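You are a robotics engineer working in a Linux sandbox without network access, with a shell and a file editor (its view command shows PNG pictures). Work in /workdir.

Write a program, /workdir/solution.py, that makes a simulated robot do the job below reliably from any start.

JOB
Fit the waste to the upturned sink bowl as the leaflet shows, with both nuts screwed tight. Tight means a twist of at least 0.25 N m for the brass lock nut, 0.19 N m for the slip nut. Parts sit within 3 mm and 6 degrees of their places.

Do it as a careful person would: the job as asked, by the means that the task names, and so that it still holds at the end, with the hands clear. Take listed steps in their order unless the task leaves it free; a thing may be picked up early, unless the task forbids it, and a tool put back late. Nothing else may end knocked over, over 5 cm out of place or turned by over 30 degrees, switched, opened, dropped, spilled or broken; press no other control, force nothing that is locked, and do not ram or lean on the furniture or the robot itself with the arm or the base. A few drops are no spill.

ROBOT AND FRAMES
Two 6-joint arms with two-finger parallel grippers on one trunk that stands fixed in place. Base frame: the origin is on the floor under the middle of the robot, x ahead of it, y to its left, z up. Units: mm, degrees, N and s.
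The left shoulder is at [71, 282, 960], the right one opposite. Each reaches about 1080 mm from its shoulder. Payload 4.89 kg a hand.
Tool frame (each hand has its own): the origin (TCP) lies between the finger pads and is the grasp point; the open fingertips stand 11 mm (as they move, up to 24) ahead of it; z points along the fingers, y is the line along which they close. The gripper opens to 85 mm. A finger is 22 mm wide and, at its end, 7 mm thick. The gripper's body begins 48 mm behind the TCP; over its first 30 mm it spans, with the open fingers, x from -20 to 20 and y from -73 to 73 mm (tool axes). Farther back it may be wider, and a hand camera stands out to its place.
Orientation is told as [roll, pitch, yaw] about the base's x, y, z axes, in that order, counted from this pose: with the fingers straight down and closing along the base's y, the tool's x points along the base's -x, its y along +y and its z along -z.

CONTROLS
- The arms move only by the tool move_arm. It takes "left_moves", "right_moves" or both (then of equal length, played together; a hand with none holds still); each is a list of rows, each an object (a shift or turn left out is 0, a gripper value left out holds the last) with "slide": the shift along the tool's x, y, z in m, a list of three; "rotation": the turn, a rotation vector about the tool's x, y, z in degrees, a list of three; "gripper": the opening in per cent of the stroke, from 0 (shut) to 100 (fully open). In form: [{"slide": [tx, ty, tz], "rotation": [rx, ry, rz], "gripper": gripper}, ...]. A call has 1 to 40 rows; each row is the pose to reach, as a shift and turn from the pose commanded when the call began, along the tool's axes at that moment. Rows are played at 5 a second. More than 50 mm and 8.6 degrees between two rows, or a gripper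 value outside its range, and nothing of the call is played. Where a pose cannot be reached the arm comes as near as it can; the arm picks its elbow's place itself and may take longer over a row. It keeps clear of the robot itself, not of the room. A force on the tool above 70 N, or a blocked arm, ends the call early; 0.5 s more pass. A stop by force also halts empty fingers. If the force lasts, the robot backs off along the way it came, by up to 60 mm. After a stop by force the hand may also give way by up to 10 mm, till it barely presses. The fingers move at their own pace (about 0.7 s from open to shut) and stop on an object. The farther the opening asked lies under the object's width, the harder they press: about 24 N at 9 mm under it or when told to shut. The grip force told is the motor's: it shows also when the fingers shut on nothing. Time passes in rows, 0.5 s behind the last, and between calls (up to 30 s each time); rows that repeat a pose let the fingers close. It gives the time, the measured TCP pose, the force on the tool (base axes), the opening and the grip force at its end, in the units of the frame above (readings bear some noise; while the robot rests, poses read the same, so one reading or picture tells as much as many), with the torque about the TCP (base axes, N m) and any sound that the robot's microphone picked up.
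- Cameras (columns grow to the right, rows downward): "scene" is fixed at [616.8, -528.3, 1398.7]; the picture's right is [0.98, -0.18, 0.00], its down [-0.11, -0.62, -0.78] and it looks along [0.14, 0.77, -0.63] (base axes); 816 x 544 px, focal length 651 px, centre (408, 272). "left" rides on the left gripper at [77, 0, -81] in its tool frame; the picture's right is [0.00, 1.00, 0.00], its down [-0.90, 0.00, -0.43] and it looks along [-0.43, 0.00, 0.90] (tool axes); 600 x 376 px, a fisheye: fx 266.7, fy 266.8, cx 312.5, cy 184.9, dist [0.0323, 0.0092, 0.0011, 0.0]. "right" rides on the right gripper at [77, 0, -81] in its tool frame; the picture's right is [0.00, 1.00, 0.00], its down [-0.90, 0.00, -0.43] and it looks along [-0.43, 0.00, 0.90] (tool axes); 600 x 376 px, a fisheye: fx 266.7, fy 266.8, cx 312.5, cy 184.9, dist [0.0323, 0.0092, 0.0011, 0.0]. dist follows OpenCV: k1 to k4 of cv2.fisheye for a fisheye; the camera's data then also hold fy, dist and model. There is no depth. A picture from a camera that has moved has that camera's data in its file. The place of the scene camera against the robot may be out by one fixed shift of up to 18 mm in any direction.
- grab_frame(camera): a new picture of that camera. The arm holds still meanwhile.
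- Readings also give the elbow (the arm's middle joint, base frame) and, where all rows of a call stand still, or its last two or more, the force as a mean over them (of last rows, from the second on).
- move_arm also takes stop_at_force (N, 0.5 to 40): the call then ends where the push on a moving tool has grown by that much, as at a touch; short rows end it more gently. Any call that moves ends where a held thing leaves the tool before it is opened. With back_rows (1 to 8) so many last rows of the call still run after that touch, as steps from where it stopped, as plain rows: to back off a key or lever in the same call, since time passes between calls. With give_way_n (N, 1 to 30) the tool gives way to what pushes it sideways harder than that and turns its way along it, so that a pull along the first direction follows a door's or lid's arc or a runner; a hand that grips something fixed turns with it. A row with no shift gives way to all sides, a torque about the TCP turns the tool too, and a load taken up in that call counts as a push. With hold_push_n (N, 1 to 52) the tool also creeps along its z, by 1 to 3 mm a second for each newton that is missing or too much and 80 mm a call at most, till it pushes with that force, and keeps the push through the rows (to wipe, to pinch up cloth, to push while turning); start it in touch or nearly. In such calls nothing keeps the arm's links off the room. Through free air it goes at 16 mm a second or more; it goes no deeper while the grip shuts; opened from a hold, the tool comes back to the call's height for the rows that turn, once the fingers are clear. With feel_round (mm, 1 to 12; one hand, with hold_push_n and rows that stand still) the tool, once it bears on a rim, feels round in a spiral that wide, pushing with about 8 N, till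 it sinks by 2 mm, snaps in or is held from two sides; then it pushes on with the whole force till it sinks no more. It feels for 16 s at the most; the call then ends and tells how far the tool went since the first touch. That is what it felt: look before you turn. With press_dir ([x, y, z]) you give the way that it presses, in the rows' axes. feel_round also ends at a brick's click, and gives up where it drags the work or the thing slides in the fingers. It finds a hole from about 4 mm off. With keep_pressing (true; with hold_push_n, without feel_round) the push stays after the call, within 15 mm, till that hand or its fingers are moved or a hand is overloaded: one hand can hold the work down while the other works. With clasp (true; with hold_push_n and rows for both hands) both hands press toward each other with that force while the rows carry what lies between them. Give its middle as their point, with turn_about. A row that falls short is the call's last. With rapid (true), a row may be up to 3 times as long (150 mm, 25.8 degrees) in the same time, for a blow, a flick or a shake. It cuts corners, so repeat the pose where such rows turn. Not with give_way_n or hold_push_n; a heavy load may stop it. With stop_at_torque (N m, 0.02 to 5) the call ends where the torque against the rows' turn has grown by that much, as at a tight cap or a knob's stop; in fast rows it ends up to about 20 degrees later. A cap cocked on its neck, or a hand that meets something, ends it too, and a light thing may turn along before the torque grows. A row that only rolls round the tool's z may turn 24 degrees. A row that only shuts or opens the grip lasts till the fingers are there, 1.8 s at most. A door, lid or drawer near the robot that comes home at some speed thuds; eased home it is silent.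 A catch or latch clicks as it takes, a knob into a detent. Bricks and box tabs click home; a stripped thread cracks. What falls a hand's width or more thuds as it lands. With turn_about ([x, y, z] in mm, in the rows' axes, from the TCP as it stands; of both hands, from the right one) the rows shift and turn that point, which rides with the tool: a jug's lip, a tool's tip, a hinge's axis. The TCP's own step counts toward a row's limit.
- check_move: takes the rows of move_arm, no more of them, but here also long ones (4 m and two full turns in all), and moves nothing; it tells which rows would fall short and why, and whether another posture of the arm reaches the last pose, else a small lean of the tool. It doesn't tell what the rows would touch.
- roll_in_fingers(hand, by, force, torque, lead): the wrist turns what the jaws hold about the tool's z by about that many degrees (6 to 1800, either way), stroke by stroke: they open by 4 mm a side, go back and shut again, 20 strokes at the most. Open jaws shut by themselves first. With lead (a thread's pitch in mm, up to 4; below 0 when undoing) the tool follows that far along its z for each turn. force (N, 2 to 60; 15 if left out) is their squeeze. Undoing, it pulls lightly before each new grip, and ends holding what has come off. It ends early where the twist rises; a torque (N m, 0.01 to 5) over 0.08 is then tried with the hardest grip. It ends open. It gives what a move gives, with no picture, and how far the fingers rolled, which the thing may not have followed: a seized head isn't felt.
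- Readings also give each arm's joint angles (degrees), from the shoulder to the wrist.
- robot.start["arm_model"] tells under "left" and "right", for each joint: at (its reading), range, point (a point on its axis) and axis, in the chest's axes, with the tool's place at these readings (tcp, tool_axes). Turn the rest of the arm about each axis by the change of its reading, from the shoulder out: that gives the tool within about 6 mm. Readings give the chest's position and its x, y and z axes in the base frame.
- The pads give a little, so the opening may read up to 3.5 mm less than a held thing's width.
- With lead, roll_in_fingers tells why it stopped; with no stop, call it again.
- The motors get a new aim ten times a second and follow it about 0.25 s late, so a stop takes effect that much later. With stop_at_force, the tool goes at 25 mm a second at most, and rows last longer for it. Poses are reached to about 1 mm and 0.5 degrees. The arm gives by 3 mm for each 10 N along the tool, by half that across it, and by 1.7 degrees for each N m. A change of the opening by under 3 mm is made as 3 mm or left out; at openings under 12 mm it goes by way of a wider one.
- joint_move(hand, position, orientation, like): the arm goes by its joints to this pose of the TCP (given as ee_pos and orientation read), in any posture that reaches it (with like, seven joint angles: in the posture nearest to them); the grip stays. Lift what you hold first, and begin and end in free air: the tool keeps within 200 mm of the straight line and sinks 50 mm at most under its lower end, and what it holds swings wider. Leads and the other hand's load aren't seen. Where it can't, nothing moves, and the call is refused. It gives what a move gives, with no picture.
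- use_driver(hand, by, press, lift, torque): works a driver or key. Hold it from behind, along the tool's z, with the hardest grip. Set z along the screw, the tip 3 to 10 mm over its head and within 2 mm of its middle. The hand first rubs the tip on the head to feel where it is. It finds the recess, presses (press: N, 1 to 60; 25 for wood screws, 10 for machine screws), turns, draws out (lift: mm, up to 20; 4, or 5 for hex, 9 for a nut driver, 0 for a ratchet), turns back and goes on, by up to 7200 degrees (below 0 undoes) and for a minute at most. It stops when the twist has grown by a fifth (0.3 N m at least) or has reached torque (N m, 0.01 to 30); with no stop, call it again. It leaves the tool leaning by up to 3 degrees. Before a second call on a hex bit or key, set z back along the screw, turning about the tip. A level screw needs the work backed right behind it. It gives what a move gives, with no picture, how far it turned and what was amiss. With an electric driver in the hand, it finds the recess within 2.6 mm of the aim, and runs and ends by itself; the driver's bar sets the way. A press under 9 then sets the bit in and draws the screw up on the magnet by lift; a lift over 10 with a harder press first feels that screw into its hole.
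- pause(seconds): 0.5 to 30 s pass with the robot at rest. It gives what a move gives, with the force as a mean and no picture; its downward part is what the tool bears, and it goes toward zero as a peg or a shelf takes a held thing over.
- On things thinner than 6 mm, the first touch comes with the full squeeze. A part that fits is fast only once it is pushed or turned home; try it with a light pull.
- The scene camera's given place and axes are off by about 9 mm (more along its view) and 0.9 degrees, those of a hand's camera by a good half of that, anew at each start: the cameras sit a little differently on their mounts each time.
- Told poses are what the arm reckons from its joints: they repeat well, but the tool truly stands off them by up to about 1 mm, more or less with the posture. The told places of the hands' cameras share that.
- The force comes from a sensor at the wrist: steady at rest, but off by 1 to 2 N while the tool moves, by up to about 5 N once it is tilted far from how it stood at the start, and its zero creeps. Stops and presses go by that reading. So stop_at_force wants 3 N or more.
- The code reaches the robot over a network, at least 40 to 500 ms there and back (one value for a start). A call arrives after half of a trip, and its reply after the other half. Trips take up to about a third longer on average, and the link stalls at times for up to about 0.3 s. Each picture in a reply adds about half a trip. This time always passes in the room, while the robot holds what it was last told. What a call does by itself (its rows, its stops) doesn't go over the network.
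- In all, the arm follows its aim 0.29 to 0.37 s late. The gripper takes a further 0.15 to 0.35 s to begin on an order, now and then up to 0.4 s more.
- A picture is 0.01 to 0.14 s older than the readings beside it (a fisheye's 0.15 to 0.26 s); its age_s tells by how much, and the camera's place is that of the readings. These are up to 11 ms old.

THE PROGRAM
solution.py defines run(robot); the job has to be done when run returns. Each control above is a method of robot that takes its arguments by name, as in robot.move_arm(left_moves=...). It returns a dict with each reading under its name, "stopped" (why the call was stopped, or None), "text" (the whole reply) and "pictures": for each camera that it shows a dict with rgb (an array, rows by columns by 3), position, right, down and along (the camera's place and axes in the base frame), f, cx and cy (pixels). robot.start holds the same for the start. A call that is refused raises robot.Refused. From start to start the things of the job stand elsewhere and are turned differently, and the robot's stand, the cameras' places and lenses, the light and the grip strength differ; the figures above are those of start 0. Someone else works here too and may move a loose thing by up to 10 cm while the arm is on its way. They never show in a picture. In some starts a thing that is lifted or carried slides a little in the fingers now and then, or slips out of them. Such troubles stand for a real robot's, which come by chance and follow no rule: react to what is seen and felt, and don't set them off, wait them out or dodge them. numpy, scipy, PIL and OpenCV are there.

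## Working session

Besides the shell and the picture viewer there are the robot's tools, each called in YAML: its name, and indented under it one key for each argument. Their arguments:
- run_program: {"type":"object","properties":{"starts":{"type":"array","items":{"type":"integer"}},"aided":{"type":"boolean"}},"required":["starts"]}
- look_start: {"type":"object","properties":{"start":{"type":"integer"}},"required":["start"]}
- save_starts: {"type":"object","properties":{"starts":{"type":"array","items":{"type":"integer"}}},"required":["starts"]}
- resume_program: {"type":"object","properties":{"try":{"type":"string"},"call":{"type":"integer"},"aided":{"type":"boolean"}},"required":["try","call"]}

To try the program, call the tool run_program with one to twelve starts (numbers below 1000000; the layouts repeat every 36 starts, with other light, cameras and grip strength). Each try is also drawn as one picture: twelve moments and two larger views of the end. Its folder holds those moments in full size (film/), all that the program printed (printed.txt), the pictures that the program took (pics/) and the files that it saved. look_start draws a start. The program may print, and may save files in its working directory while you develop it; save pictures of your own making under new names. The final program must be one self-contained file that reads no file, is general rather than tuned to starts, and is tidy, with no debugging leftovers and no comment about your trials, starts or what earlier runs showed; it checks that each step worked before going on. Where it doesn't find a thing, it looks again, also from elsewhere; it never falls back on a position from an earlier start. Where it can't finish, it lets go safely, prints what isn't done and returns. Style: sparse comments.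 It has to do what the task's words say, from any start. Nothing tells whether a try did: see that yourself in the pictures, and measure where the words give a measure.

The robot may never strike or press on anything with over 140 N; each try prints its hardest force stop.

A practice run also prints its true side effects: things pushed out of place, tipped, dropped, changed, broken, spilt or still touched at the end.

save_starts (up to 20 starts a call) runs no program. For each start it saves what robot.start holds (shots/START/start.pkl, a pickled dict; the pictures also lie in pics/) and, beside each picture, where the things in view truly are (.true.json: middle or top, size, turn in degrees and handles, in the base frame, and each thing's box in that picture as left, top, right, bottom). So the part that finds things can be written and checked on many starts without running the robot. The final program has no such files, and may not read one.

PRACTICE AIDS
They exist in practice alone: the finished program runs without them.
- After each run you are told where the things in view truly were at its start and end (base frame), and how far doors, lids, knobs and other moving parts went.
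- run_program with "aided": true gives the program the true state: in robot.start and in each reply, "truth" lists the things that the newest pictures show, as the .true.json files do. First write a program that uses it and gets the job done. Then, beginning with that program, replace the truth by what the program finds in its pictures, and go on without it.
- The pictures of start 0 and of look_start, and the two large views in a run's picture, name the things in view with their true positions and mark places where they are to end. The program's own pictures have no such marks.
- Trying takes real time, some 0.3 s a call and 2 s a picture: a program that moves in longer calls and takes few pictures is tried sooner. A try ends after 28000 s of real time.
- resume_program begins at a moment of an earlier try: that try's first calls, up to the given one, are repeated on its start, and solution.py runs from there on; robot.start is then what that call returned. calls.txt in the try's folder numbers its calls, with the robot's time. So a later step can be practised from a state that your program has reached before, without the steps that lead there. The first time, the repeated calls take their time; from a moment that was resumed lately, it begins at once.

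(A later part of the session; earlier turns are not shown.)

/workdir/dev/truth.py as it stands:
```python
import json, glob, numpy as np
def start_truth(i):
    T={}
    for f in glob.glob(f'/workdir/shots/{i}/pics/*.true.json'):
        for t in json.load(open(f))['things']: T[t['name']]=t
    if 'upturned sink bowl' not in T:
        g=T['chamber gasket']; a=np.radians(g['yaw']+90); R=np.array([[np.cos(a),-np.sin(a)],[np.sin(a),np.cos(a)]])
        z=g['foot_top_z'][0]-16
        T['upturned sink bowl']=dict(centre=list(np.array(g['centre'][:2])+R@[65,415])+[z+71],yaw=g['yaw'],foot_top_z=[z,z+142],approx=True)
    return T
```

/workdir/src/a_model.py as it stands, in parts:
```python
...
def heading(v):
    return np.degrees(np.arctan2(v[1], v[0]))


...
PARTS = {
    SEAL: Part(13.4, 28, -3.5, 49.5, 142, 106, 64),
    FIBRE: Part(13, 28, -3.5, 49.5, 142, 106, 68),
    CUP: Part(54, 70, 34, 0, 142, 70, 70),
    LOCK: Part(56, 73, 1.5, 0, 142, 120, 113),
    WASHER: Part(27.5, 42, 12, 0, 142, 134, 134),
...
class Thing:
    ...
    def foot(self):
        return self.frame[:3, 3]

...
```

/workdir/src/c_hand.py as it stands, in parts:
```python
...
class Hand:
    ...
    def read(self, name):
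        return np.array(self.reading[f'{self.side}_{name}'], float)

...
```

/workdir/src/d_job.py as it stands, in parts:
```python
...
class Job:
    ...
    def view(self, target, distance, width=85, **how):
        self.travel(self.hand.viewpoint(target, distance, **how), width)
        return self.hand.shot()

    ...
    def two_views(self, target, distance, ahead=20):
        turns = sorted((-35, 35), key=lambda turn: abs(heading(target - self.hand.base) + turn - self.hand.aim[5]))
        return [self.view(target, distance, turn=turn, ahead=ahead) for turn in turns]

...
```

```bash
cd /workdir && cat src/c_hand.py && cat src/d_job.py
```

```text
# The arms

class Setback(Exception):
    """A step went wrong and may be tried again."""


class Hand:
    SIDE_OFFSET, LINKS, WRIST, TOOL = 134, 817, 100, 242

    def __init__(self, robot, side):
        self.robot, self.side, self.sign = robot, side, 1 if side == 'left' else -1
        self.reading = robot.start
        self.base = np.add(robot.start['chest position'], robot.start['arm_model'][side]['point'][0])
        self.aim = np.zeros(6)
        self.aim = self.pose
        self.camera = Camera()
        self.mount = inv(tool_frame(self.aim)) @ told_frame(robot.start['pictures'][side])

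    def read(self, name):
        return np.array(self.reading[f'{self.side}_{name}'], float)

    @property
    def pose(self):
        pose = np.r_[self.read('ee_pos'), self.read('orientation')]
        pose[5] = self.aim[5] + wrapped(pose[5] - self.aim[5])
        return pose

    @property
    def width(self):
        return float(self.read('width'))

    def outward(self, point):
        """The heading of the arm's plane when the hand is over point."""
        offset = (point - self.base)[:2]
        return heading(offset) + self.sign * np.degrees(np.arcsin(self.SIDE_OFFSET / max(norm(offset), 200)))

    def wrist(self, T):
        """The middles of the wrist's joints and of the forearm's end, and the reach to spare."""
        last = T[:3, 3] - self.TOOL * T[:3, 2]
        across = toward(self.outward(last) + 90)
        middle = last - self.WRIST * unit(np.cross(T[:3, 2], across))
        first = middle + self.sign * self.SIDE_OFFSET * across
        joints = [last, middle, (middle + first) / 2, first, first + 90 * unit(self.base - first)]
        return np.array(joints), self.LINKS - norm(first - self.base)

    def reaches(self, pose, spare=10):
        return self.wrist(tool_frame(pose))[1] > spare and abs(pose[5] - self.outward(pose[:3])) < 160

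    def stretched(self, pose):
        """The pose with the fingers leaning outward, or else drawn in, as far as it takes to reach it."""
        pose = np.array(pose, float)
        for _ in range(200):
            if self.wrist(tool_frame(pose))[1] > 8:
                break
            if pose[4] > -35 and abs(pose[5] - self.outward(pose[:3])) < 60:
                pose[4] -= 1
            else:
                pose[:2] += 5 * unit((self.base - pose[:3])[:2])
        return pose

    def path(self, goals, speed, turn=8, start=None):
        poses, last = [], self.aim if start is None else start
        for goal in goals:
            rows = max(norm((goal - last)[:3]) * 5 / speed, norm((goal - last)[3:]) / turn, 1)
            poses += list(np.linspace(last, goal, int(np.ceil(rows)) + 1)[1:])
            last = goal
        return poses

    def play(self, poses, width=None, **options):
        """Plays the poses as rows. Returns whether the last was reached without a stop."""
        while poses:
            count = 40 if len(poses) > 42 else len(poses) if len(poses) <= 40 else 37
            now, poses = poses[:count], poses[count:]
            steps = [inv(tool_frame(self.aim)) @ tool_frame(pose) for pose in now]
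            grip = {} if width is None else {'gripper': float(np.clip(width / .85, 0, 100))}
            rows = [{'slide': (T[:3, 3] / 1000).round(6).tolist(), **grip,
                     'rotation': Rotation.from_matrix(T[:3, :3]).as_rotvec(degrees=True).round(4).tolist()} for T in steps]
            self.reading = self.robot.move_arm(**{f'{self.side}_moves': rows}, **options)
            if self.reading['stopped']:
                line = np.vstack([np.linspace(a, b, 40) for a, b in zip([self.aim] + now, now)])
                misses = line - self.pose
                misses[:, 5] = wrapped(misses[:, 5])
                self.aim = line[norm(misses, axis=1).argmin()]
                if 'left the tool' in self.reading['stopped']:
                    raise Setback('the part slipped out of the fingers')
                return False
            self.aim = now[-1]
        return True

    def go(self, *goals, speed=200, width=None):
        """Moves through free air, and makes up for any drift between the commanded and the tracked pose."""
        for _ in range(3):
            poses = self.path(goals, speed)
            if not self.play(poses + poses[-1:] * 2, width):
                raise Setback(f'the {self.side} arm was stopped on its way')
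            if abs(self.pose - self.aim).max() < 1.3:
                return
            self.aim, goals = self.pose, goals[-1:]
        raise Setback(f'the {self.side} arm falls short')

    def feel(self, goal, force, speed=25):
        """Moves toward goal. Returns whether a push of that force ended the move."""
        poses = self.path([goal], speed)
        return not self.play(poses + poses[-1:] * 2, stop_at_force=force)

    def grip(self, width):
        self.play([self.aim] * 3, width)
        return self.width

    def shot(self, picture=None):
        picture = picture or self.robot.grab_frame(camera=self.side)['pictures'][self.side]
        return Shot(picture, self.camera, told_frame(picture) @ inv(self.mount), self.width)

    def viewpoint(self, target, distance, lean=0, turn=0, ahead=12):
        """A pose that shows target at that distance from the camera, so many degrees ahead of the fingers' line."""
        ray = np.array([-np.sin(np.radians(ahead)), 0, np.cos(np.radians(ahead))])
        for pitch in range(-lean, -41, -2):
            pose = np.array([0, 0, 0, 0, pitch, heading(target - self.base) + turn])
            pose[:3] = target - apply(tool_frame(pose), self.mount[:3, 3] + distance * ray)
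            if self.reaches(pose):
                break
        return self.stretched(pose)


# The job

SURE = .5


class Job:
    def __init__(self, robot):
        self.robot = robot
        self.hands = [Hand(robot, 'right'), Hand(robot, 'left')]
        self.scene = Camera()
        self.hand = self.bowl = self.held = None
        self.loose, self.fitted = {}, []

    # What stands where

    def seated(self, name, height=None):
        return Thing(name, frame(self.bowl.foot + [0, 0, PARTS[name].seat if height is None else height]))

    def things(self, but=None):
        work = [self.bowl] + [self.seated(name) for name in self.fitted] if self.bowl else []
        return [thing for thing in work + list(self.loose.values()) if thing.name != but]

    def room(self, hand, pose, width, but=None):
        """The least gap between the hand, with what it holds, and the things on the bench."""
        T = tool_frame(pose)
        points = apply(T, np.vstack(gripper(round(width)) + ([apply(self.held.frame, self.held.shape.skin)] if self.held else [])))
        joints = hand.wrist(T)[0]
        joints = np.vstack([joints, T[:3, 3] - 160 * T[:3, 2]])
        return min([min(t.distance(points).min(), 2 * (t.distance(joints).min() - 60)) for t in self.things(but)] + [40])

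    # Getting about

    def parking(self, hand):
        return np.r_[hand.base + [330, 0, 140], 0, 0, 0]

    def use(self, hand):
        for other in self.hands:
            if other is not hand and norm(other.aim - self.parking(other)) > 5:
                self.hand = other
                self.travel(self.parking(other))
        self.hand = hand

    def travel(self, goal, width=None):
        """Up, across and down, no higher than it takes to pass over everything."""
        hand = self.hand
        widest = max(hand.width, width or 0)
        wanted = min(18, self.room(hand, goal, widest) - 1)
        for height in max(hand.aim[2], goal[2]) + np.arange(0, 300, 15):
            ends = [hand.stretched(raised(pose, height - pose[2])) for pose in (hand.aim, goal)]
            if all(self.room(hand, pose, widest) >= wanted for pose in hand.path(ends[1:], 75, start=ends[0])):
                break
        hand.go(*ends, goal, speed=100 if self.held else 200, width=width)

    def view(self, target, distance, width=85, **how):
        self.travel(self.hand.viewpoint(target, distance, **how), width)
        return self.hand.shot()

    def nearest(self, point):
        return min(self.hands, key=lambda hand: norm(point - hand.base))

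    # Finding things

    def spot_bowl(self, shots, centre, span):
        best = Thing(BOWL, frame())
        for shot in shots:
            known = shot.camera.wood
            for guess in Plan(shot, centre, span, 3).guesses(BOWL, 4):
                shot.camera.wood = wood_tone([shot], guess) if known is None else known
                stack = [Thing(name, guess.frame @ frame([0, 0, PARTS[name].seat])) for name in self.fitted]
                best = max(best, refine([shot], guess, (10, 10, 10, 0, 0), stack, (15, 15, 15)), key=quality)
            shot.camera.wood = known
        return best

    def find_bowl(self):
        pictures, ahead = self.robot.start['pictures'], np.array([750., 0, 740])
        shots = [Shot(pictures['scene'], self.scene)] + [hand.shot(pictures[hand.side]) for hand in self.hands]
        for hand, across in [(hand, across) for across in (100, 350) for hand in self.hands] + [(None, 0)]:
            bowl = self.spot_bowl(shots, ahead, 750)
            if bowl.quality > SURE:
                return bowl
            if hand:
                self.use(hand)
                self.travel(np.array([560, hand.sign * across, 1090, 0, -20, 0]))
                shots = [hand.shot(), Shot(self.robot.grab_frame(camera='scene')['pictures']['scene'], self.scene)]
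        raise Setback('the bowl is not to be seen')

    def discover(self, shots, names, centre, span):
        """Looks for upright things in each picture, and keeps those that all pictures agree on."""
        found = []
        for rise in (0, RAIL_HEIGHT):
            wanted = [name for name in names if not rise or name in (SEAL, FIBRE)]
            plans = [Plan(shot, [*centre[:2], self.bowl.foot[2] + rise], span) for shot in shots if wanted]
            for name in wanted:
                guesses = sorted((guess for plan in plans for guess in plan.guesses(name, 4)), key=quality)
                for guess in guesses:
                    guess.votes = sum(other.quality for other in guesses if norm(other.foot - guess.foot) < 7)
                for _ in range(3):
                    if guesses:
                        guess = max(guesses, key=lambda g: g.votes + g.quality)
                        guesses = [other for other in guesses if norm(other.foot - guess.foot) > 15]
                        steep = [shot for shot in shots if unit(shot.eye - guess.foot)[2] > .55]
                        found.append(refine(steep, guess, (3, 3, 1, 0, 0), self.things(name), (4, 4, 0)))
                        found[-1].votes = guess.votes
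        kept = []
        for thing in sorted(found, key=lambda t: -t.quality - .05 * min(t.votes, 2)):
            if thing.quality > SURE - .1 and not any(
                    thing.name == other.name or norm((thing.foot - other.foot)[:2]) < max(thing.shape.radius, other.shape.radius)
                    for other in kept + [self.bowl]):
                kept.append(thing)
        self.found = found
        self.loose.update({thing.name: thing for thing in kept})

    def survey(self):
        self.bowl, overview = self.find_bowl(), []
        for hand in self.hands:
            self.use(hand)
            shots = [self.view(self.bowl.foot, distance, width, turn=turn * hand.sign, ahead=ahead)
                     for distance, width, turn, ahead in ((370, 34, 25, 15), (410, 59, -25, 17), (440, 85, 0, 21))]
            calibrate(hand.camera, shots)
            bowl = self.spot_bowl(shots[:2], self.bowl.foot, 260)
            if bowl.quality < SURE:
                raise Setback('the bowl is not where it seemed to be')
            self.bowl = calibrate(hand.camera, shots, bowl)
            hand.camera.wood = wood_tone(shots, self.bowl)
            overview += shots
        self.discover(overview, [*PARTS, GASKET, GUARD], self.bowl.foot, 560)
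        self.overview = overview

    def two_views(self, target, distance, ahead=20):
        turns = sorted((-35, 35), key=lambda turn: abs(heading(target - self.hand.base) + turn - self.hand.aim[5]))
        return [self.view(target, distance, turn=turn, ahead=ahead) for turn in turns]

    def locate_bowl(self, also=()):
        """Measures the work from close by, with the hand in use."""
        for _ in range(2):
            top = max(thing.top[2] for thing in [self.bowl, *map(self.seated, self.fitted), *also])
            shots = self.two_views(np.r_[self.bowl.foot[:2], top], 165)
            bowl = refine(shots, self.bowl, (3, 3, 2, 0, 0), self.things(BOWL) + list(also), (10, 10, 0))
            if bowl.quality > SURE:
                self.bowl = bowl
                return shots
            self.refind_bowl()
        raise Setback('the bowl cannot be measured')

    def refind_bowl(self):
        bowl = self.spot_bowl(self.two_views(self.bowl.foot, 420), self.bowl.foot, 320)
        if bowl.quality < SURE:
            raise Setback('the bowl is not to be seen')
        self.bowl = Thing(BOWL, frame([*bowl.foot[:2], self.bowl.foot[2]]), bowl.quality)

    def inspect(self, name, height=None):
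        """Measures a part that should be on the waste, its foot at about that height."""
        shots = self.locate_bowl([self.seated(name, height)])
        return refine(shots, self.seated(name, height), (1.5, 1.5, 3, 3, 3), self.things(name), (2, 2, 10))

    def in_place(self, thing, low, high):
        offset = thing.foot - self.bowl.foot
        return thing.quality > SURE - .1 and low < offset[2] < high and norm(offset[:2]) < 2.7 and thing.tilt < 4

    def find(self, name, near=None):
        """Looks for a part that is not where it was last seen, in ever wider rounds."""
        last = self.loose.pop(name, None)
        centre = self.bowl.foot
        places = [np.r_[p[:2], centre[2]] for p in (near, last and last.foot) if p is not None]
        places += [centre + 200 * toward(heading(centre) + angle) for angle in (-110, 180, 110)]
        for place in places:
            self.use(self.hand if norm(place - self.hand.base) < 950 else self.nearest(place))
            self.discover(self.two_views(place, 330, 17), [name], place, 300)
            if name in self.loose:
                return self.loose[name]
        raise Setback(f'the {name} is not to be found')

    # Picking up

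    def grasp(self, thing, yaw, lean, side=1, low=None):
        """The pose that grips a part, and the part's frame with its y along the closing line."""
        part = PARTS[thing.name]
        place = thing.frame @ nudge([0, 0, 0, 0, 0, heading(toward(yaw) @ thing.frame[:3, :3])])
        low = part.low if low is None else low
        axes = tool_frame([0, 0, 0, 0, -lean, 0])
        corner = -apply(axes, [11, 0, 8])[2]
        pad = np.array([0, side * part.aside, low + max(8, corner - (4.5 if part.aside else 0))])
        pose = tool_pose(place @ frame(pad) @ axes @ frame([0, 0, 8 - tip(part.width)]))
        pose[5] = yaw + wrapped(pose[5] - yaw)
        return pose, place

    def holding_at(self, hand, held, foot, turn=0):
        """The pose in which a held part stands upright with its foot there."""
        yaw = heading(foot - hand.base) + turn
        return tool_pose(nudge([*foot, 0, 0, yaw]) @ inv(held))

    def best_turn(self, hand, held, foot):
        return next((turn for turn in (0, 20, -20, 35, -35) if hand.reaches(self.holding_at(hand, held, foot, turn))), None)

    def choose_grasp(self, thing, goal):
        """The arm, heading and lean with which the part can be both taken and brought over goal."""
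        part, options = PARTS[thing.name], []
        for hand in self.hands:
            if any(norm((thing.foot - self.parking(other)[:3])[:2]) < 280 for other in self.hands if other is not hand):
                continue
            outward = heading(thing.foot - hand.base)
            turns = np.arange(-100, 101, 10.)
            if thing.shape.flats:
                turns = wrapped(heading(thing.frame[:3, 0]) - outward, 60) + np.arange(-120, 121, 60)
            for turn in turns:
                cost = abs(turn) / 15 + 2 * (hand is not self.hand) + norm(thing.foot - hand.base) / 200
                if part.aside and self.rails is not None:
                    cost += max(0, abs(wrapped(outward + turn - self.rails, 180)) - 12)
                options += [(cost + lean, hand, outward + turn, lean, side)
                            for lean in range(0, 37, 3) for side in ((1, -1) if part.aside else (1,))]
        best, least = None, np.inf
        for cost, hand, *how in sorted(options, key=lambda option: option[0]):
            if cost >= least:
                break
            pose, place = self.grasp(thing, *how)
            if not hand.reaches(raised(pose, 45)) or self.best_turn(hand, inv(tool_frame(pose)) @ place, goal) is None:
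                continue
            room = min(self.room(hand, raised(pose, up), part.opening, thing.name) for up in (0, 20))
            cost += 1.5 * max(0, 14 - room)
            if room > 1 and cost < least:
                best, least = (hand, *how), cost
        if best is None:
            raise Setback(f'no hand can get at the {thing.name}')
        return best

    def pick(self, name, goal):
        part = PARTS[name]
        for _ in range(5):
            thing = self.loose.get(name) or self.find(name)
            hand, yaw, lean, side = self.choose_grasp(thing, goal)
            if hand is not self.hand or self.measured_by is not hand:
                self.use(hand)
                self.aim_at_work(name)
            shots = []
            for up in (thing.shape.height - part.low + 60, thing.shape.height - part.low + 12, 0):
                pose, place = self.grasp(thing, yaw, lean, side)
                if not shots:
                    self.travel(hand.stretched(raised(pose, up)), 85)
                elif up:
                    hand.grip(part.opening)
                    hand.go(raised(pose, up), speed=120)
                elif hand.feel(pose, 4):
                    hand.go(raised(hand.aim, 1.2))
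                shots.append(hand.shot())
                seen = refine(shots[-1:], Thing(name, place), (3, 3, .7, 0, 0), self.things(name), (9, 9, 0) if up else (3, 3, 0))
                self.note(seen)
                if seen.quality < SURE - .05 or not up and max(norm(seen.foot - thing.foot), hand.aim[2] - pose[2] - 3) > 2.5:
                    break
                thing = self.loose[name] = seen
                yaw += wrapped(heading(thing.frame[:3, 0]) - yaw)
            else:
                if abs(hand.grip(0) - part.width) < 3:
                    held = inv(shots[-1].tool) @ thing.frame
                    held[1, 3] = -side * part.aside
                    self.held = Thing(name, held)
                    self.origin = self.loose.pop(name)
                    hand.go(raised(hand.aim, 30), speed=50)
                    return
                hand.grip(part.opening)
            self.find(name)
        raise Setback(f'the {name} cannot be gripped')

    def note(self, *a):
        pass

    def check_held(self):
        """Measures how the part sits in the fingers, and makes sure that the work has stayed put."""
        hand, name = self.hand, self.held.name
        if abs(hand.width - PARTS[name].width) > 5:
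            raise Setback(f'the {name} has shifted in the fingers')
        shot = hand.shot()
        expected = shot.tool @ self.held.frame
        seen = refine([shot], Thing(name, expected), (1, .3, .1, .1, .1))
        pad = shot.tool @ frame([0, 0, tip(hand.width) - 8])
        slid = max((refine([shot], Thing(name, pad @ nudge([0, 0, 0, 0, pitch, 0]) @ inv(pad) @ expected),
                           (3, .5, 3, 2, 6), search=(8, 0, 8)) for pitch in (0., -12., 12.)), key=quality)
        self.note(seen, slid, (inv(expected) @ seen.frame)[:3, 3], (inv(expected) @ slid.frame)[:3, 3])
        if slid.quality > seen.quality + .06 or norm(seen.foot - expected[:3, 3]) > 1:
            seen = slid
        if seen.quality < SURE - .1:
            raise Setback(f'the {name} does not sit right in the fingers')
        self.held = Thing(name, inv(shot.tool) @ seen.frame, seen.quality)
        bowl = refine([shot], self.bowl, (3, 3, 0, 0, 0), self.things(BOWL) + [seen], (6, 6, 0))
        self.note(bowl, bowl.foot - self.bowl.foot)

    # Fitting

    def aim_at_work(self, name):
        """Finds the line on which the part has to go down."""
        mate = {PIPE: WASHER, SLIP: PIPE}.get(name)
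        if mate:
            self.axis = self.inspect(mate).top[:2]
        else:
            self.locate_bowl()
            self.axis = self.bowl.foot[:2]
        self.measured_by = self.hand

    def over_work(self, height, offset=(0, 0)):
        """The pose that holds the part upright on the waste's axis, its foot at that height."""
        foot = np.r_[self.axis + offset, self.bowl.foot[2]]
        turn = self.best_turn(self.hand, self.held.frame, foot + [0, 0, PARTS[self.held.name].entry + 15])
        return self.holding_at(self.hand, self.held.frame, foot + [0, 0, height], turn or 0)

    def held_height(self):
        return apply(tool_frame(self.hand.pose), self.held.foot)[2] - self.bowl.foot[2]

    def let_go(self, opening):
        self.hand.grip(opening)
        self.held = None

    def place(self, name):
        hand, part = self.hand, PARTS[name]
        self.travel(self.over_work(part.entry + 20))
        for attempt in range(8):
            self.check_held()
            offset = toward(137.5 * attempt)[:2] * .55 * attempt ** .5
            hand.go(self.over_work(part.entry + 4, offset), speed=60)
            for height, speed in ((max(part.rest, part.entry - 20), 8), (part.rest - 1, 25)):
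                if hand.feel(self.over_work(height, offset), 3.5, speed):
                    break
            self.note(self.held_height())
            if name in (CUP, WASHER, PIPE) and self.held_height() < part.entry - 1:
                hand.feel(self.over_work(part.seat - 4, offset), 12, 8)
            if self.held_height() < part.rest + (2 if name in (CUP, WASHER, PIPE) else 1.5 if name == LOCK else 12):
                self.let_go(part.width + 6 if part.aside else part.opening)
                return
            hand.go(raised(hand.aim, part.entry + 12 - self.held_height()), speed=40)
        raise Setback(f'the {name} does not go on')

    def press_ring(self, name, start):
        """Walks a ring down the waste with the shut fingertips, a little at a time on three sides."""
        hand, shape = self.hand, SHAPES[name]
        outward = heading(self.bowl.foot - hand.base)
        spots = [0, 115, -115]
        end = PARTS[name].seat + shape.height - 2.5
        for level in np.linspace(start + shape.height, end, int((start + shape.height - end) / 9) + 2)[1:]:
            for turn in spots:
                point = self.bowl.foot - 57 * toward(outward + turn) + [0, 0, level]
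                for lean in range(0, 30, 2):
                    axes = nudge([0, 0, 0, *(-lean * toward(outward + 90))]) @ tool_frame([0, 0, 0, 0, 0, outward + turn])
                    pose = tool_pose(frame(point) @ axes @ frame([0, 0, -tip(0)]))
                    if hand.reaches(raised(pose, 40), 6):
                        break
                self.travel(raised(pose, 105 - level), 0)
                hand.go(raised(pose, min(16, 98 - level)), speed=60)
                hand.feel(pose, 14)
                hand.go(raised(pose, 105 - level))
            spots = spots[1:] + spots[:1] if 0 else spots

    def screw(self, nut):
        """Runs a nut down stroke by stroke and tightens it."""
        hand, name, part = self.hand, nut.name, PARTS[nut.name]
        centre, outward = self.bowl.foot, heading(self.bowl.foot - hand.base)
        height, spin = nut.foot[2] - centre[2], heading(nut.frame[:3, 0])

        def gripping(yaw, lean):
            thing = Thing(name, frame(centre + [0, 0, max(height, part.seat)]))
            pose = self.grasp(thing, yaw, lean, low=2)[0]
            return raised(pose, max(0, centre[2] + 164.5 + .3 * lean - pose[2])) if name == SLIP else pose

        lean, sweep = next(((lean, sweep) for lean, sweep in [(0, 120), (3, 120), (6, 120), (9, 120)] + [(a, 60) for a in range(9, 30, 3)]
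                            if all(hand.reaches(gripping(outward + s * (sweep / 2 + 30), lean), 6) for s in (1, -1))), (30, 60))
        for stroke in range(int(8 * 360 / sweep)):
            yaw = outward + sweep / 2
            start = gripping(yaw + (wrapped(spin - yaw, 60) if stroke or nut.shape.flats else 0), lean)
            if stroke:
                back = np.linspace(hand.aim[5] - start[5], 0, int(abs(hand.aim[5] - start[5]) / 8) + 2)
                hand.go(*[swung(start, centre, angle) for angle in back[1:]])
            else:
                self.travel(raised(start, 70 if name == SLIP else 35), part.opening)
                if hand.feel(start, 5):
                    raise Setback(f'the fingers cannot get round the {name}')
            if abs(hand.grip(0) - part.width) > 3.5:
                hand.grip(part.opening)
                raise Setback(f'the {name} is not between the fingers')
            arc = [raised(swung(start, centre, -angle), -.8 - PITCH * angle / 360) for angle in np.linspace(0, sweep, int(sweep / 7.5) + 1)]
            free = hand.play(arc + arc[-1:], stop_at_torque=.15)
            turned = start[5] - hand.aim[5]
            height -= PITCH * turned / 360
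            tight = (not free or hand.read('ft_torque')[2] > .1) and self.tighten(name, centre)
            spin = hand.aim[5]
            hand.grip(part.opening)
            if tight:
                return
        raise Setback(f'the {name} does not get tight')

    def tighten(self, name, centre):
        """Turns on in small steps, bearing down so that the bowl does not turn along, till the twist is reached."""
        hand = self.hand
        start, twists = hand.aim, []
        for angle in range(0, 43, 3):
            pose = swung(start, centre, -angle)
            hand.play([raised(pose, -2.5)] * 3)
            twists.append(hand.read('ft_torque')[2])
            if np.mean(twists[-2:]) >= TWIST[name]:
                break
        hand.play([pose] * 2)
        return np.mean(twists[-2:]) >= .8 * TWIST[name]

    def fit(self, name):
        part = PARTS[name]
        self.pick(name, self.bowl.foot + [0, 0, part.entry + 20])
        self.place(name)
        self.hand.go(self.hand.stretched(raised(self.hand.aim, 75 if name == SLIP else 50)), speed=100)
        if name in (SEAL, LOCK, SLIP):
            self.use(self.nearest(self.bowl.foot))
        thing = self.inspect(name, {SEAL: 85, LOCK: 120, SLIP: 140}.get(name))
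        if name == SEAL:
            self.press_ring(name, thing.foot[2] - self.bowl.foot[2])
            thing = self.inspect(name)
        if name in TWIST:
            if not self.in_place(thing, part.seat - 2, part.rest + 3):
                raise Setback(f'the {name} does not sit on its thread')
            self.screw(thing)
            self.hand.go(self.hand.stretched(raised(self.hand.aim, 75 if name == SLIP else 40)), speed=100)
            thing = self.inspect(name)
        if not self.in_place(thing, part.seat - 2.5, part.seat + 2):
            raise Setback(f'the {name} is not home')
        self.fitted.append(name)
        self.axis = (thing.top if name in (WASHER, PIPE) else self.bowl.foot)[:2]
        self.measured_by = self.hand


def run(robot):
    job = Job(robot)
    job.survey()
    job.measured_by = None
    job.rails = heading(job.loose[FIBRE].foot - job.loose[SEAL].foot)
    for name in PARTS:
        job.fit(name)
```

```bash
cd /workdir && cat dev/hook.py dev/lib.py dev/see.py dev/build.sh; ls runs; grep -v '    \. ' runs/014*/dev.txt | cut -c1-260
```

```text
import pickle, time, traceback
np.set_printoptions(precision=2,suppress=True,linewidth=220)
TN={BOWL:'upturned sink bowl',LOCK:'brass lock nut',GASKET:'chamber gasket'}
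class Dev:
    T={}; shots=[]; f=None; clock=0; calls=0
def log(*a):
    if Dev.f is None: Dev.f=open('dev.txt','w')
    print(f'[{Dev.calls} {Dev.clock:.0f}s p{len(Dev.shots)}]',*a,file=Dev.f,flush=True)
def err(t):
    if t is None: return 'None'
    u=Dev.T.get(TN.get(t.name,t.name))
    return f'{t.name} q{t.quality:.2f} foot {t.foot} tilt {t.tilt:.1f}'+(f' | err {(t.middle-u["centre"]).round(1)} true z {u["foot_top_z"][0]:.0f} tilt {u["tilt"]} yaw {u["yaw"]:.0f}' if u else '')
class Proxy:
    def __init__(s,r): s.r=r; s.start=r.start; s.Refused=r.Refused; Dev.T.update({t['name']:t for t in r.start.get('truth',[])})
    def __getattr__(s,n):
        def f(**kw):
            r=getattr(s.r,n)(**kw); Dev.calls+=1; Dev.clock=r.get('clock',Dev.clock)
            if n=='grab_frame': Dev.T.update({t['name']:t for t in r.get('truth',[])})
            if n=='move_arm':
                h='left' if 'left_moves' in kw else 'right'
                log('    .',h[0],len(kw[h+'_moves']),{k:v for k,v in kw.items() if 'moves' not in k} or '',r[h+'_ee_pos'],r[h+'_orientation'],'F',r.get(h+'_mean force',r[h+'_wrist_force']),'T',r[h+'_ft_torque'],'w',r[h+'_width'],(r['stopped'] or '')[:90],r.get('heard',''),'REACH' if 'out of reach' in r['text'] else '')
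            return r
        return f
_shot=Hand.shot
def shot(self,picture=None):
    s=_shot(self,picture); Dev.shots.append(dict(side=self.side,pic=s.lens,tool=s.tool,width=s.width,truth=dict(Dev.T),call=Dev.calls)); return s
Hand.shot=shot
def wrap(name):
    f=getattr(Job,name)
    def g(self,*a,**k):
        log('>',name,[x if isinstance(x,str) else x.name for x in a if isinstance(x,(str,Thing))])
        try: r=f(self,*a,**k)
        except Setback as e: log('<',name,'SETBACK',e); raise
        if isinstance(r,Thing): log('<',name,err(r))
        elif name=='choose_grasp': log('<',name,r[0].side,np.array(r[1:]))
        elif name=='locate_bowl': log('<',name,err(self.bowl))
        elif r is not None: log('<',name,r)
        if name=='discover':
            for t in self.loose.values(): log('   ',err(t))
        if name=='check_held': log('    held',err(Thing(self.held.name,Dev.shots[-1]['tool']@self.held.frame,self.held.quality)),'in tool',self.held.foot)
        return r
    setattr(Job,name,g)
for n in 'find_bowl spot_bowl discover survey find choose_grasp pick check_held place lower_ring insert press_ring screw inspect locate_bowl set_down fit recover search_fallen tighten upend relay'.split():
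    if hasattr(Job,n): wrap(n)
_init=Job.__init__
def init(self,robot): _init(self,robot); Dev.job=self
Job.__init__=init
_run=run
def run(robot):
    t=time.time()
    try: _run(Proxy(robot))
    except Exception: log(traceback.format_exc()); raise
    finally:
        log('real',round(time.time()-t),'cpu',round(time.process_time()))
        j=Dev.job
        for s in Dev.shots: s['pic']=dict(s['pic'],rgb=cv2.imencode('.png',s['pic']['rgb'])[1])
        pickle.dump(dict(log=Dev.shots,truth=Dev.T,cams={h.side:(h.camera.error,h.camera.wood) for h in j.hands},bowl=j.bowl and j.bowl.frame),open('log.pkl','wb'))
Job.note=lambda self,*a: log('    note',*[err(x)+';' if isinstance(x,Thing) else x for x in a])
import glob, pickle, sys, json
sys.path.insert(0,'/workdir/dev')
for f in sorted(glob.glob('/workdir/src/*.py')): exec(compile(open(f).read(),f,'exec'))
from truth import start_truth
np.set_printoptions(precision=2,suppress=True,linewidth=200)
TN={BOWL:'upturned sink bowl',SEAL:SEAL,FIBRE:FIBRE,CUP:CUP,LOCK:'brass lock nut',WASHER:WASHER,PIPE:PIPE,SLIP:SLIP,GASKET:'chamber gasket',GUARD:'splash guard'}
def tfoot(T,n):
    t=T.get(TN[n]); return None if t is None else np.r_[t['centre'][:2],t['foot_top_z'][0]-(16 if n in (GASKET,GUARD) else 0)]
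def start(i): return pickle.load(open(f'/workdir/shots/{i}/start.pkl','rb'))
def rpose(r,h): return np.r_[r[h+'_ee_pos'],r[h+'_orientation']]
def mont(L,out,nc):
    L=list(L)
    while len(L)%nc: L.append(L[0]*0)
    cv2.imwrite(out,np.vstack([np.hstack(L[i:i+nc]) for i in range(0,len(L),nc)]))
def draw(sh,things,sc=1,others=(),col=(0,255,0),im=None,gamma=1):
    if im is None: im=cv2.resize((255*(sh.lens['rgb'][:,:,::-1]/255.)**gamma).astype(np.uint8),None,fx=sc,fy=sc,interpolation=cv2.INTER_CUBIC)
    for t in things:
        e=visible_edges(sh,t,others)
        if len(e):
            for u in (sh.project(apply(t.frame,e[:,:3]))+.5)*sc-.5: cv2.circle(im,(int(round(u[0])),int(round(u[1]))),int(sc>2),col,-1)
    return im
ORDER=list(PARTS)
def loadrun(pre):
    D=pickle.load(open(glob.glob(f'/workdir/runs/{pre}*/log.pkl')[0],'rb')); cams={}
    for h,(e,w) in D['cams'].items(): cams[h]=Camera(); cams[h].error=e; cams[h].wood=w
    def get(i):
        e=D['log'][i]; s=Shot(dict(e['pic'],rgb=cv2.imdecode(e['pic']['rgb'],1)),cams[e['side']],e['tool'],e['width']); s.truth=e['truth']; return s
    return D,get
exec(open('/workdir/dev/lib.py').read())
# see.py run size scale idx[:name] ... : crops round the true place of name
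D,get=loadrun(sys.argv[1]); size,sc=int(sys.argv[2]),float(sys.argv[3]); L=[]
for a in sys.argv[4:]:
    i,*n=a.split(':'); s=get(int(i)); im=(255*(s.lens['rgb'][:,:,::-1]/255.)**.8).astype(np.uint8)
    if n:
        c=s.project(np.array(s.truth[TN[globals()[n[0]]]]['centre'])) if n[0] else (312,190)
        im=cv2.getRectSubPix(np.ascontiguousarray(im),(size,size),tuple(map(float,c)))
    im=cv2.resize(im[::-1,::-1],None,fx=sc,fy=sc,interpolation=cv2.INTER_CUBIC if sc>1 else cv2.INTER_AREA); cv2.putText(im,a,(3,14),0,.5,(0,255,255)); L.append(im)
mont(L,'v/a.jpg',min(len(L),max(1,1800//L[0].shape[1])))
#!/bin/sh
cd /workdir && cat src/*.py "$@" > solution.py && python -m py_compile solution.py && wc -l solution.py
003_start2
004_start6
005_start19
006_start11
007_start11
008_start11
009_start11
010_start11
011_start24
012_start24
013_start37
013_start39
013_start40
013_start50
014_start24
[0 0s p0] > survey []
[0 0s p0] > find_bowl []
[0 0s p2] > spot_bowl []
[0 0s p2] < spot_bowl sink bowl q0.84 foot [783.58 -34.52 714.41] tilt 0.0 | err [ -4.4  -9.5 -15.6] true z 730 tilt 0 yaw -96
[0 0s p2] < find_bowl sink bowl q0.84 foot [783.58 -34.52 714.41] tilt 0.0 | err [ -4.4  -9.5 -15.6] true z 730 tilt 0 yaw -96
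[7 19s p5] > spot_bowl []
[7 19s p5] < spot_bowl sink bowl q0.92 foot [788.38 -23.58 730.21] tilt 0.0 | err [0.4 1.4 0.2] true z 730 tilt 0 yaw -96
[14 40s p8] > spot_bowl []
[14 40s p8] < spot_bowl sink bowl q0.89 foot [788.22 -24.55 730.77] tilt 0.0 | err [0.2 0.5 0.8] true z 730 tilt 0 yaw -96
[14 40s p8] > discover []
[14 40s p8]     green gasket q0.94 foot [ 680.38 -428.21  731.26] tilt 0.0 | err [ 0.4  2.8 -6.7] true z 746 tilt 0 yaw -96
[14 40s p8]     slip nut q0.94 foot [ 636.71 -266.7   731.64] tilt 0.0 | err [0.7 1.3 1.1] true z 730 tilt 0 yaw -129
[14 40s p8]     lock nut q0.92 foot [ 679.86 -187.74  732.06] tilt 0.0 | err [-0.1  1.3  2.1] true z 730 tilt 0 yaw -89
[14 40s p8]     fibre ring q0.90 foot [863.15 180.83 746.38] tilt 0.0 | err [0.1 0.8 0.4] true z 746 tilt 0 yaw -97
[14 40s p8]     pressure cup q0.90 foot [ 917.94 -327.63  731.71] tilt 0.0 | err [-1.1  1.4  1.2] true z 730 tilt 0 yaw -97
[14 40s p8]     rubber seal q0.85 foot [719.61 196.41 746.83] tilt 0.0 | err [-0.4  0.4  0.8] true z 746 tilt 0 yaw -97
[14 40s p8]     tail pipe q0.84 foot [ 716.4  -288.02  730.57] tilt 0.0 | err [0.4 1.  0.1] true z 730 tilt 0 yaw -143
[14 40s p8]     flanged washer q0.80 foot [634.42 -20.04 730.42] tilt 0.0 | err [ 0.4 -0.  -0.3] true z 730 tilt 0 yaw 70
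[14 40s p8]     splash guard q0.72 foot [ 832.2  -436.59  731.34] tilt 0.0 | err [-1.8 10.4 -6.7] true z 746 tilt 0 yaw -96
[14 40s p8] > fit ['rubber seal']
[14 40s p8] > pick ['rubber seal']
[14 40s p8] > choose_grasp ['rubber seal']
[14 40s p8] < choose_grasp (<<run_path>.Hand object at 0x7f957294bed0>, np.float64(-18.709987505372784), 0, 1)
[14 40s p8] > locate_bowl []
[18 69s p10] < locate_bowl [<<run_path>.Shot object at 0x7f956ebda550>, <<run_path>.Shot object at 0x7f9580397980>]
[20 73s p11]     note rubber seal q0.88 foot [719.95 196.8  746.35] tilt 0.0 | err [-0.1  0.8  0.4] true z 746 tilt 0 yaw -97;
[23 78s p12]     note rubber seal q0.85 foot [720.24 196.41 746.31] tilt 0.0 | err [0.2 0.4 0.3] true z 746 tilt 0 yaw -97;
[25 81s p13]     note rubber seal q0.90 foot [720.23 196.55 746.58] tilt 0.0 | err [0.2 0.6 0.6] true z 746 tilt 0 yaw -97;
[27 86s p13] > place ['rubber seal']
[28 91s p13] > check_held []
[29 91s p14]     note rubber seal q0.88 foot [787.87 -23.8  893.66] tilt 0.2 | err [-0.1  0.2  0.7] true z 893 tilt 0 yaw -109; rubber seal q0.89 foot [787.86 -23.74 893.79] tilt 0.2 | err [-0.2  0.3  0.8] true z 893 tilt 0 yaw -109; [-0.12  0.59 -0.  ] [-0.17
[29 91s p14]     note sink bowl q0.84 foot [788.07 -24.51 731.24] tilt 0.0 | err [0.1 0.5 1.2] true z 730 tilt 0 yaw -96; [0.13 0.18 0.  ]
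[29 91s p14]     held rubber seal q0.88 foot [787.87 -23.8  893.66] tilt 0.2 | err [-0.1  0.2  0.7] true z 893 tilt 0 yaw -109 in tool [ -0.3  -48.91  21.47]
[32 100s p14]     note 105.39212718569013
[35 110s p14] > inspect ['rubber seal']
[35 110s p14] > locate_bowl []
[39 120s p16] < locate_bowl [<<run_path>.Shot object at 0x7f956e9a44d0>, <<run_path>.Shot object at 0x7f956e9a4710>]
[39 120s p16] < inspect rubber seal q0.73 foot [787.69 -23.19 814.65] tilt 4.0 | err [-0.2  0.9  0.6] true z 811 tilt 3 yaw -110
[39 120s p16] > press_ring ['rubber seal']
[75 227s p16] > inspect ['rubber seal']
[75 227s p16] > locate_bowl []
[79 236s p18] < locate_bowl [<<run_path>.Shot object at 0x7f956ebd3540>, <<run_path>.Shot object at 0x7f956ebd3490>]
[79 236s p18] < inspect rubber seal q0.91 foot [788.19 -23.54 795.76] tilt 2.5 | err [0.2 0.5 0.8] true z 794 tilt 1 yaw -109
[79 236s p18] > fit ['fibre ring']
[79 236s p18] > pick ['fibre ring']
[79 236s p18] > choose_grasp ['fibre ring']
[79 236s p18] < choose_grasp (<<run_path>.Hand object at 0x7f957294bed0>, np.float64(-16.5701573358263), 0, 1)
[80 242s p18] > locate_bowl []
[84 253s p20] < locate_bowl [<<run_path>.Shot object at 0x7f956ec5c7d0>, <<run_path>.Shot object at 0x7f956ec5df90>]
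[86 257s p21]     note fibre ring q0.95 foot [863.25 179.89 746.44] tilt 0.0 | err [ 0.3 -0.1  0.4] true z 746 tilt 0 yaw -97;
[89 262s p22]     note fibre ring q0.94 foot [863.41 180.14 746.42] tilt 0.0 | err [0.4 0.1 0.4] true z 746 tilt 0 yaw -97;
[91 265s p23]     note fibre ring q0.93 foot [863.34 179.9  746.54] tilt 0.0 | err [ 0.3 -0.1  0.5] true z 746 tilt 0 yaw -97;
[93 270s p23] > place ['fibre ring']
[94 275s p23] > check_held []
[95 275s p24]     note fibre ring q0.81 foot [788.68 -23.87 893.87] tilt 0.3 | err [ 0.7  0.1 -0.1] true z 893 tilt 0 yaw -111; fibre ring q0.82 foot [788.69 -23.7  894.17] tilt 0.2 | err [0.7 0.3 0.2] true z 893 tilt 0 yaw -111; [0.53 0.54 0.06] [0.45 0.69 0.
[95 275s p24]     note sink bowl q0.92 foot [788.29 -24.58 730.95] tilt 0.0 | err [0.3 0.4 1. ] true z 730 tilt 0 yaw -96; [0.05 0.07 0.  ]
[95 275s p24]     held fibre ring q0.81 foot [788.68 -23.87 893.87] tilt 0.3 | err [ 0.7  0.1 -0.1] true z 893 tilt 0 yaw -111 in tool [ -0.46 -48.96  21.48]
[98 284s p24]     note 105.91661780566938
[100 288s p24] > inspect ['fibre ring']
[100 288s p24] > locate_bowl []
[104 296s p26] < locate_bowl [<<run_path>.Shot object at 0x7f956ec5df90>, <<run_path>.Shot object at 0x7f956ec5c7d0>]
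[104 296s p26] < inspect fibre ring q0.92 foot [787.86 -24.8  801.33] tilt 1.3 | err [0.9 0.2 2.3] true z 798 tilt 1 yaw -111
[104 296s p26] < fit SETBACK the fibre ring is not home
[104 296s p26] Traceback (most recent call last):
  File "solution.py", line 1075, in run
    try: _run(Proxy(robot))
         ~~~~^^^^^^^^^^^^^^
  File "solution.py", line 1025, in run
    job.fit(name)
    ~~~~~~~^^^^^^
  File "solution.py", line 1058, in g
    try: r=f(self,*a,**k)
           ~^^^^^^^^^^^^^
  File "solution.py", line 1013, in fit
    raise Setback(f'the {name} is not home')
<run_path>.Setback: the fibre ring is not home

[104 296s p26] real 196 cpu 30
```

View /workdir/start0/pics/000_scene.png

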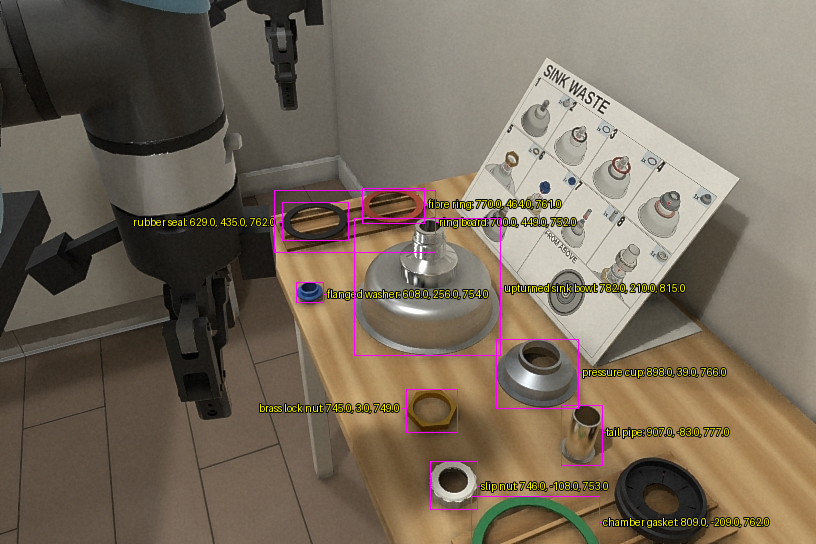

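```bash
cd /workdir && python - <<'E'
import re
p='src/d_job.py'; s=open(p).read()
s=s.replace('''    def two_views(self, target, distance, ahead=20):
        turns = sorted((-35, 35), key=lambda turn: abs(heading(target - self.hand.base) + turn - self.hand.aim[5]))
        return [self.view(target, distance, turn=turn, ahead=ahead) for turn in turns]''','''    def two_views(self, target, distance, ahead=20, lean=0):
        turns = sorted((-35, 35), key=lambda turn: abs(heading(target - self.hand.base) + turn - self.hand.aim[5]))
        return [self.view(target, distance, turn=turn, ahead=ahead, lean=lean) for turn in turns]''')
s=s.replace("self.two_views(np.r_[self.bowl.foot[:2], top], 165)","self.two_views(np.r_[self.bowl.foot[:2], top], 160, lean=18)")
s=s.replace("            spots = spots[1:] + spots[:1] if 0 else spots\n","")
s=s.replace("end = PARTS[name].seat + shape.height - 2.5","end = PARTS[name].seat + shape.height - 3.7")
s=s.replace("part.seat - 2.5, part.seat + 2)","part.seat - 3, part.seat + 3)")
open(p,'w').write(s)
p='dev/hook.py'; s=open(p).read()
s=s.replace("elif name=='choose_grasp': log","elif name=='choose_grasp': log")
open(p,'w').write(s)
E
dev/build.sh dev/hook.py
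```

```text
1083 solution.py
```

run_program:
  starts: [24,2,33]
  aided: true

```text
start 24: the program crashed; ended at 690 s after 262 calls; force stops 0; side effects: none; picture: runs/015_start24/film.png
truly, at the start (base frame, mm): rubber seal middle [720.0, 196.0, 748.0], turned -97.0 degrees; fibre ring middle [863.0, 180.0, 747.0], turned -97.0 degrees; pressure cup middle [919.0, -329.0, 752.0], turned -97.0 degrees; flanged washer middle [634.0, -20.0, 740.0], turned 70.0 degrees; tail pipe middle [716.0, -289.0, 763.0], turned -143.0 degrees; brass lock nut middle [680.0, -189.0, 735.0], turned -89.0 degrees; slip nut middle [636.0, -268.0, 739.0], turned -129.0 degrees; chamber gasket middle [680.0, -431.0, 748.0], turned -96.0 degrees; ring board middle [791.0, 188.0, 738.0], turned -97.0 degrees; gasket board middle [755.0, -439.0, 738.0], turned -96.0 degrees; knurled hub nut middle [596.0, -658.0, 741.0], turned -96.0 degrees; upturned sink bowl middle [788.0, -25.0, 801.0], turned -96.0 degrees; splash guard middle [834.0, -447.0, 757.0], turned -96.0 degrees; steel turntable middle [693.0, -668.0, 740.0], turned -96.0 degrees
truly, at the end (base frame, mm): rubber seal middle [789.0, -24.0, 796.0], turned -108.0 degrees; fibre ring middle [789.0, -24.0, 799.0], turned -113.0 degrees; pressure cup middle [789.0, -25.0, 822.0], turned -76.0 degrees; flanged washer middle [789.0, -25.0, 874.0], turned 63.0 degrees; tail pipe middle [716.0, -289.0, 763.0], turned -143.0 degrees; brass lock nut middle [789.0, -24.0, 848.0], turned -88.0 degrees; slip nut middle [636.0, -268.0, 739.0], turned -129.0 degrees; upturned sink bowl middle [789.0, -24.0, 801.0], turned -96.0 degrees; ring board middle [791.0, 188.0, 738.0], turned -97.0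 degrees; sink waste leaflet middle [1035.0, -51.0, 863.0], turned -96.0 degrees
Traceback (most recent call last):
  File "solution.py", line 1076, in run
    try: _run(Proxy(robot))
         ~~~~^^^^^^^^^^^^^^
  File "solution.py", line 1024, in run
    job.fit(name)
    ~~~~~~~^^^^^^
  File "solution.py", line 1057, in g
    try: r=f(self,*a,**k)
           ~^^^^^^^^^^^^^
  File "solution.py", line 1001, in fit
    thing = self.inspect(name, {SEAL: 85, LOCK: 120, SLIP: 140}.get(name))
  File "solution.py", line 1057, in g
    try: r=f(self,*a,**k)
           ~^^^^^^^^^^^^^
  File "solution.py", line 748, in inspect
    shots = self.locate_bowl([self.seated(name, height)])
  File "solution.py", line 1057, in g
    try: r=f(self,*a,**k)
           ~^^^^^^^^^^^^^
  File "solution.py", line 738, in locate_bowl
    raise Setback('the bowl cannot be measured')
<run_path>.Setback: the bowl cannot be measured

start 2: the program crashed; ended at 246 s after 80 calls; force stops 0; side effects: none; picture: runs/015_start2/film.png
truly, at the start (base frame, mm): rubber seal middle [418.0, 99.0, 752.0], turned -40.0 degrees; fibre ring middle [510.0, 209.0, 751.0], turned -40.0 degrees; pressure cup middle [854.0, -15.0, 755.0], turned -25.0 degrees; flanged washer middle [641.0, -138.0, 743.0], turned 125.0 degrees; tail pipe middle [781.0, -98.0, 766.0], turned 139.0 degrees; brass lock nut middle [724.0, -177.0, 739.0], turned 89.0 degrees; slip nut middle [839.0, -147.0, 742.0], turned -49.0 degrees; sink waste leaflet middle [791.0, 258.0, 867.0], turned -37.0 degrees; upturned sink bowl middle [640.0, 60.0, 805.0], turned -37.0 degrees; ring board middle [464.0, 154.0, 742.0], turned -40.0 degrees
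truly, at the end (base frame, mm): rubber seal middle [641.0, 60.0, 803.0], turned -55.0 degrees; fibre ring middle [510.0, 209.0, 751.0], turned -40.0 degrees; pressure cup middle [854.0, -15.0, 755.0], turned -25.0 degrees; flanged washer middle [641.0, -138.0, 743.0], turned 125.0 degrees; tail pipe middle [781.0, -98.0, 766.0], turned 139.0 degrees; brass lock nut middle [724.0, -177.0, 739.0], turned 89.0 degrees; slip nut middle [839.0, -147.0, 742.0], turned -49.0 degrees; upturned sink bowl middle [640.0, 60.0, 805.0], turned -37.0 degrees; sink waste leaflet middle [791.0, 258.0, 867.0], turned -37.0 degrees; ring board middle [464.0, 154.0, 742.0], turned -40.0 degrees
Traceback (most recent call last):
  File "solution.py", line 1076, in run
    try: _run(Proxy(robot))
         ~~~~^^^^^^^^^^^^^^
  File "solution.py", line 1024, in run
    job.fit(name)
    ~~~~~~~^^^^^^
  File "solution.py", line 1057, in g
    try: r=f(self,*a,**k)
           ~^^^^^^^^^^^^^
  File "solution.py", line 1012, in fit
    raise Setback(f'the {name} is not home')
<run_path>.Setback: the rubber seal is not home

start 33: the program crashed; ended at 554 s after 238 calls; force stops 0; side effects: none; picture: runs/015_start33/film.png
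truly, at the start (base frame, mm): rubber seal middle [782.0, 314.0, 753.0], turned -69.0 degrees; fibre ring middle [917.0, 365.0, 752.0], turned -69.0 degrees; pressure cup middle [994.0, -106.0, 756.0], turned -92.0 degrees; flanged washer middle [875.0, -84.0, 744.0], turned -63.0 degrees; tail pipe middle [856.0, -165.0, 767.0], turned 107.0 degrees; brass lock nut middle [795.0, -65.0, 740.0], turned -75.0 degrees; slip nut middle [781.0, -171.0, 743.0], turned 96.0 degrees; chamber gasket middle [875.0, -295.0, 753.0], turned -83.0 degrees; ring board middle [850.0, 339.0, 743.0], turned -69.0 degrees; upturned sink bowl middle [888.0, 125.0, 806.0], turned -83.0 degrees; gasket board middle [949.0, -285.0, 743.0], turned -83.0 degrees; knurled hub nut middle [844.0, -535.0, 746.0], turned -83.0 degrees
truly, at the end (base frame, mm): rubber seal middle [889.0, 125.0, 801.0], turned -101.0 degrees; fibre ring middle [889.0, 126.0, 804.0], turned -104.0 degrees; pressure cup middle [888.0, 126.0, 826.0], turned -79.0 degrees; flanged washer middle [888.0, 126.0, 878.0], turned -51.0 degrees; tail pipe middle [856.0, -165.0, 767.0], turned 107.0 degrees; brass lock nut middle [888.0, 125.0, 853.0], turned -74.0 degrees; slip nut middle [781.0, -171.0, 743.0], turned 96.0 degrees; upturned sink bowl middle [888.0, 125.0, 806.0], turned -83.0 degrees; ring board middle [850.0, 339.0, 743.0], turned -69.0 degrees; sink waste leaflet middle [1135.0, 156.0, 868.0], turned -83.0 degrees
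Traceback (most recent call last):
  File "solution.py", line 1076, in run
    try: _run(Proxy(robot))
         ~~~~^^^^^^^^^^^^^^
  File "solution.py", line 1024, in run
    job.fit(name)
    ~~~~~~~^^^^^^
  File "solution.py", line 1057, in g
    try: r=f(self,*a,**k)
           ~^^^^^^^^^^^^^
  File "solution.py", line 1001, in fit
    thing = self.inspect(name, {SEAL: 85, LOCK: 120, SLIP: 140}.get(name))
  File "solution.py", line 1057, in g
    try: r=f(self,*a,**k)
           ~^^^^^^^^^^^^^
  File "solution.py", line 748, in inspect
    shots = self.locate_bowl([self.seated(name, height)])
  File "solution.py", line 1057, in g
    try: r=f(self,*a,**k)
           ~^^^^^^^^^^^^^
  File "solution.py", line 738, in locate_bowl
    raise Setback('the bowl cannot be measured')
<run_path>.Setback: the bowl cannot be measured
```

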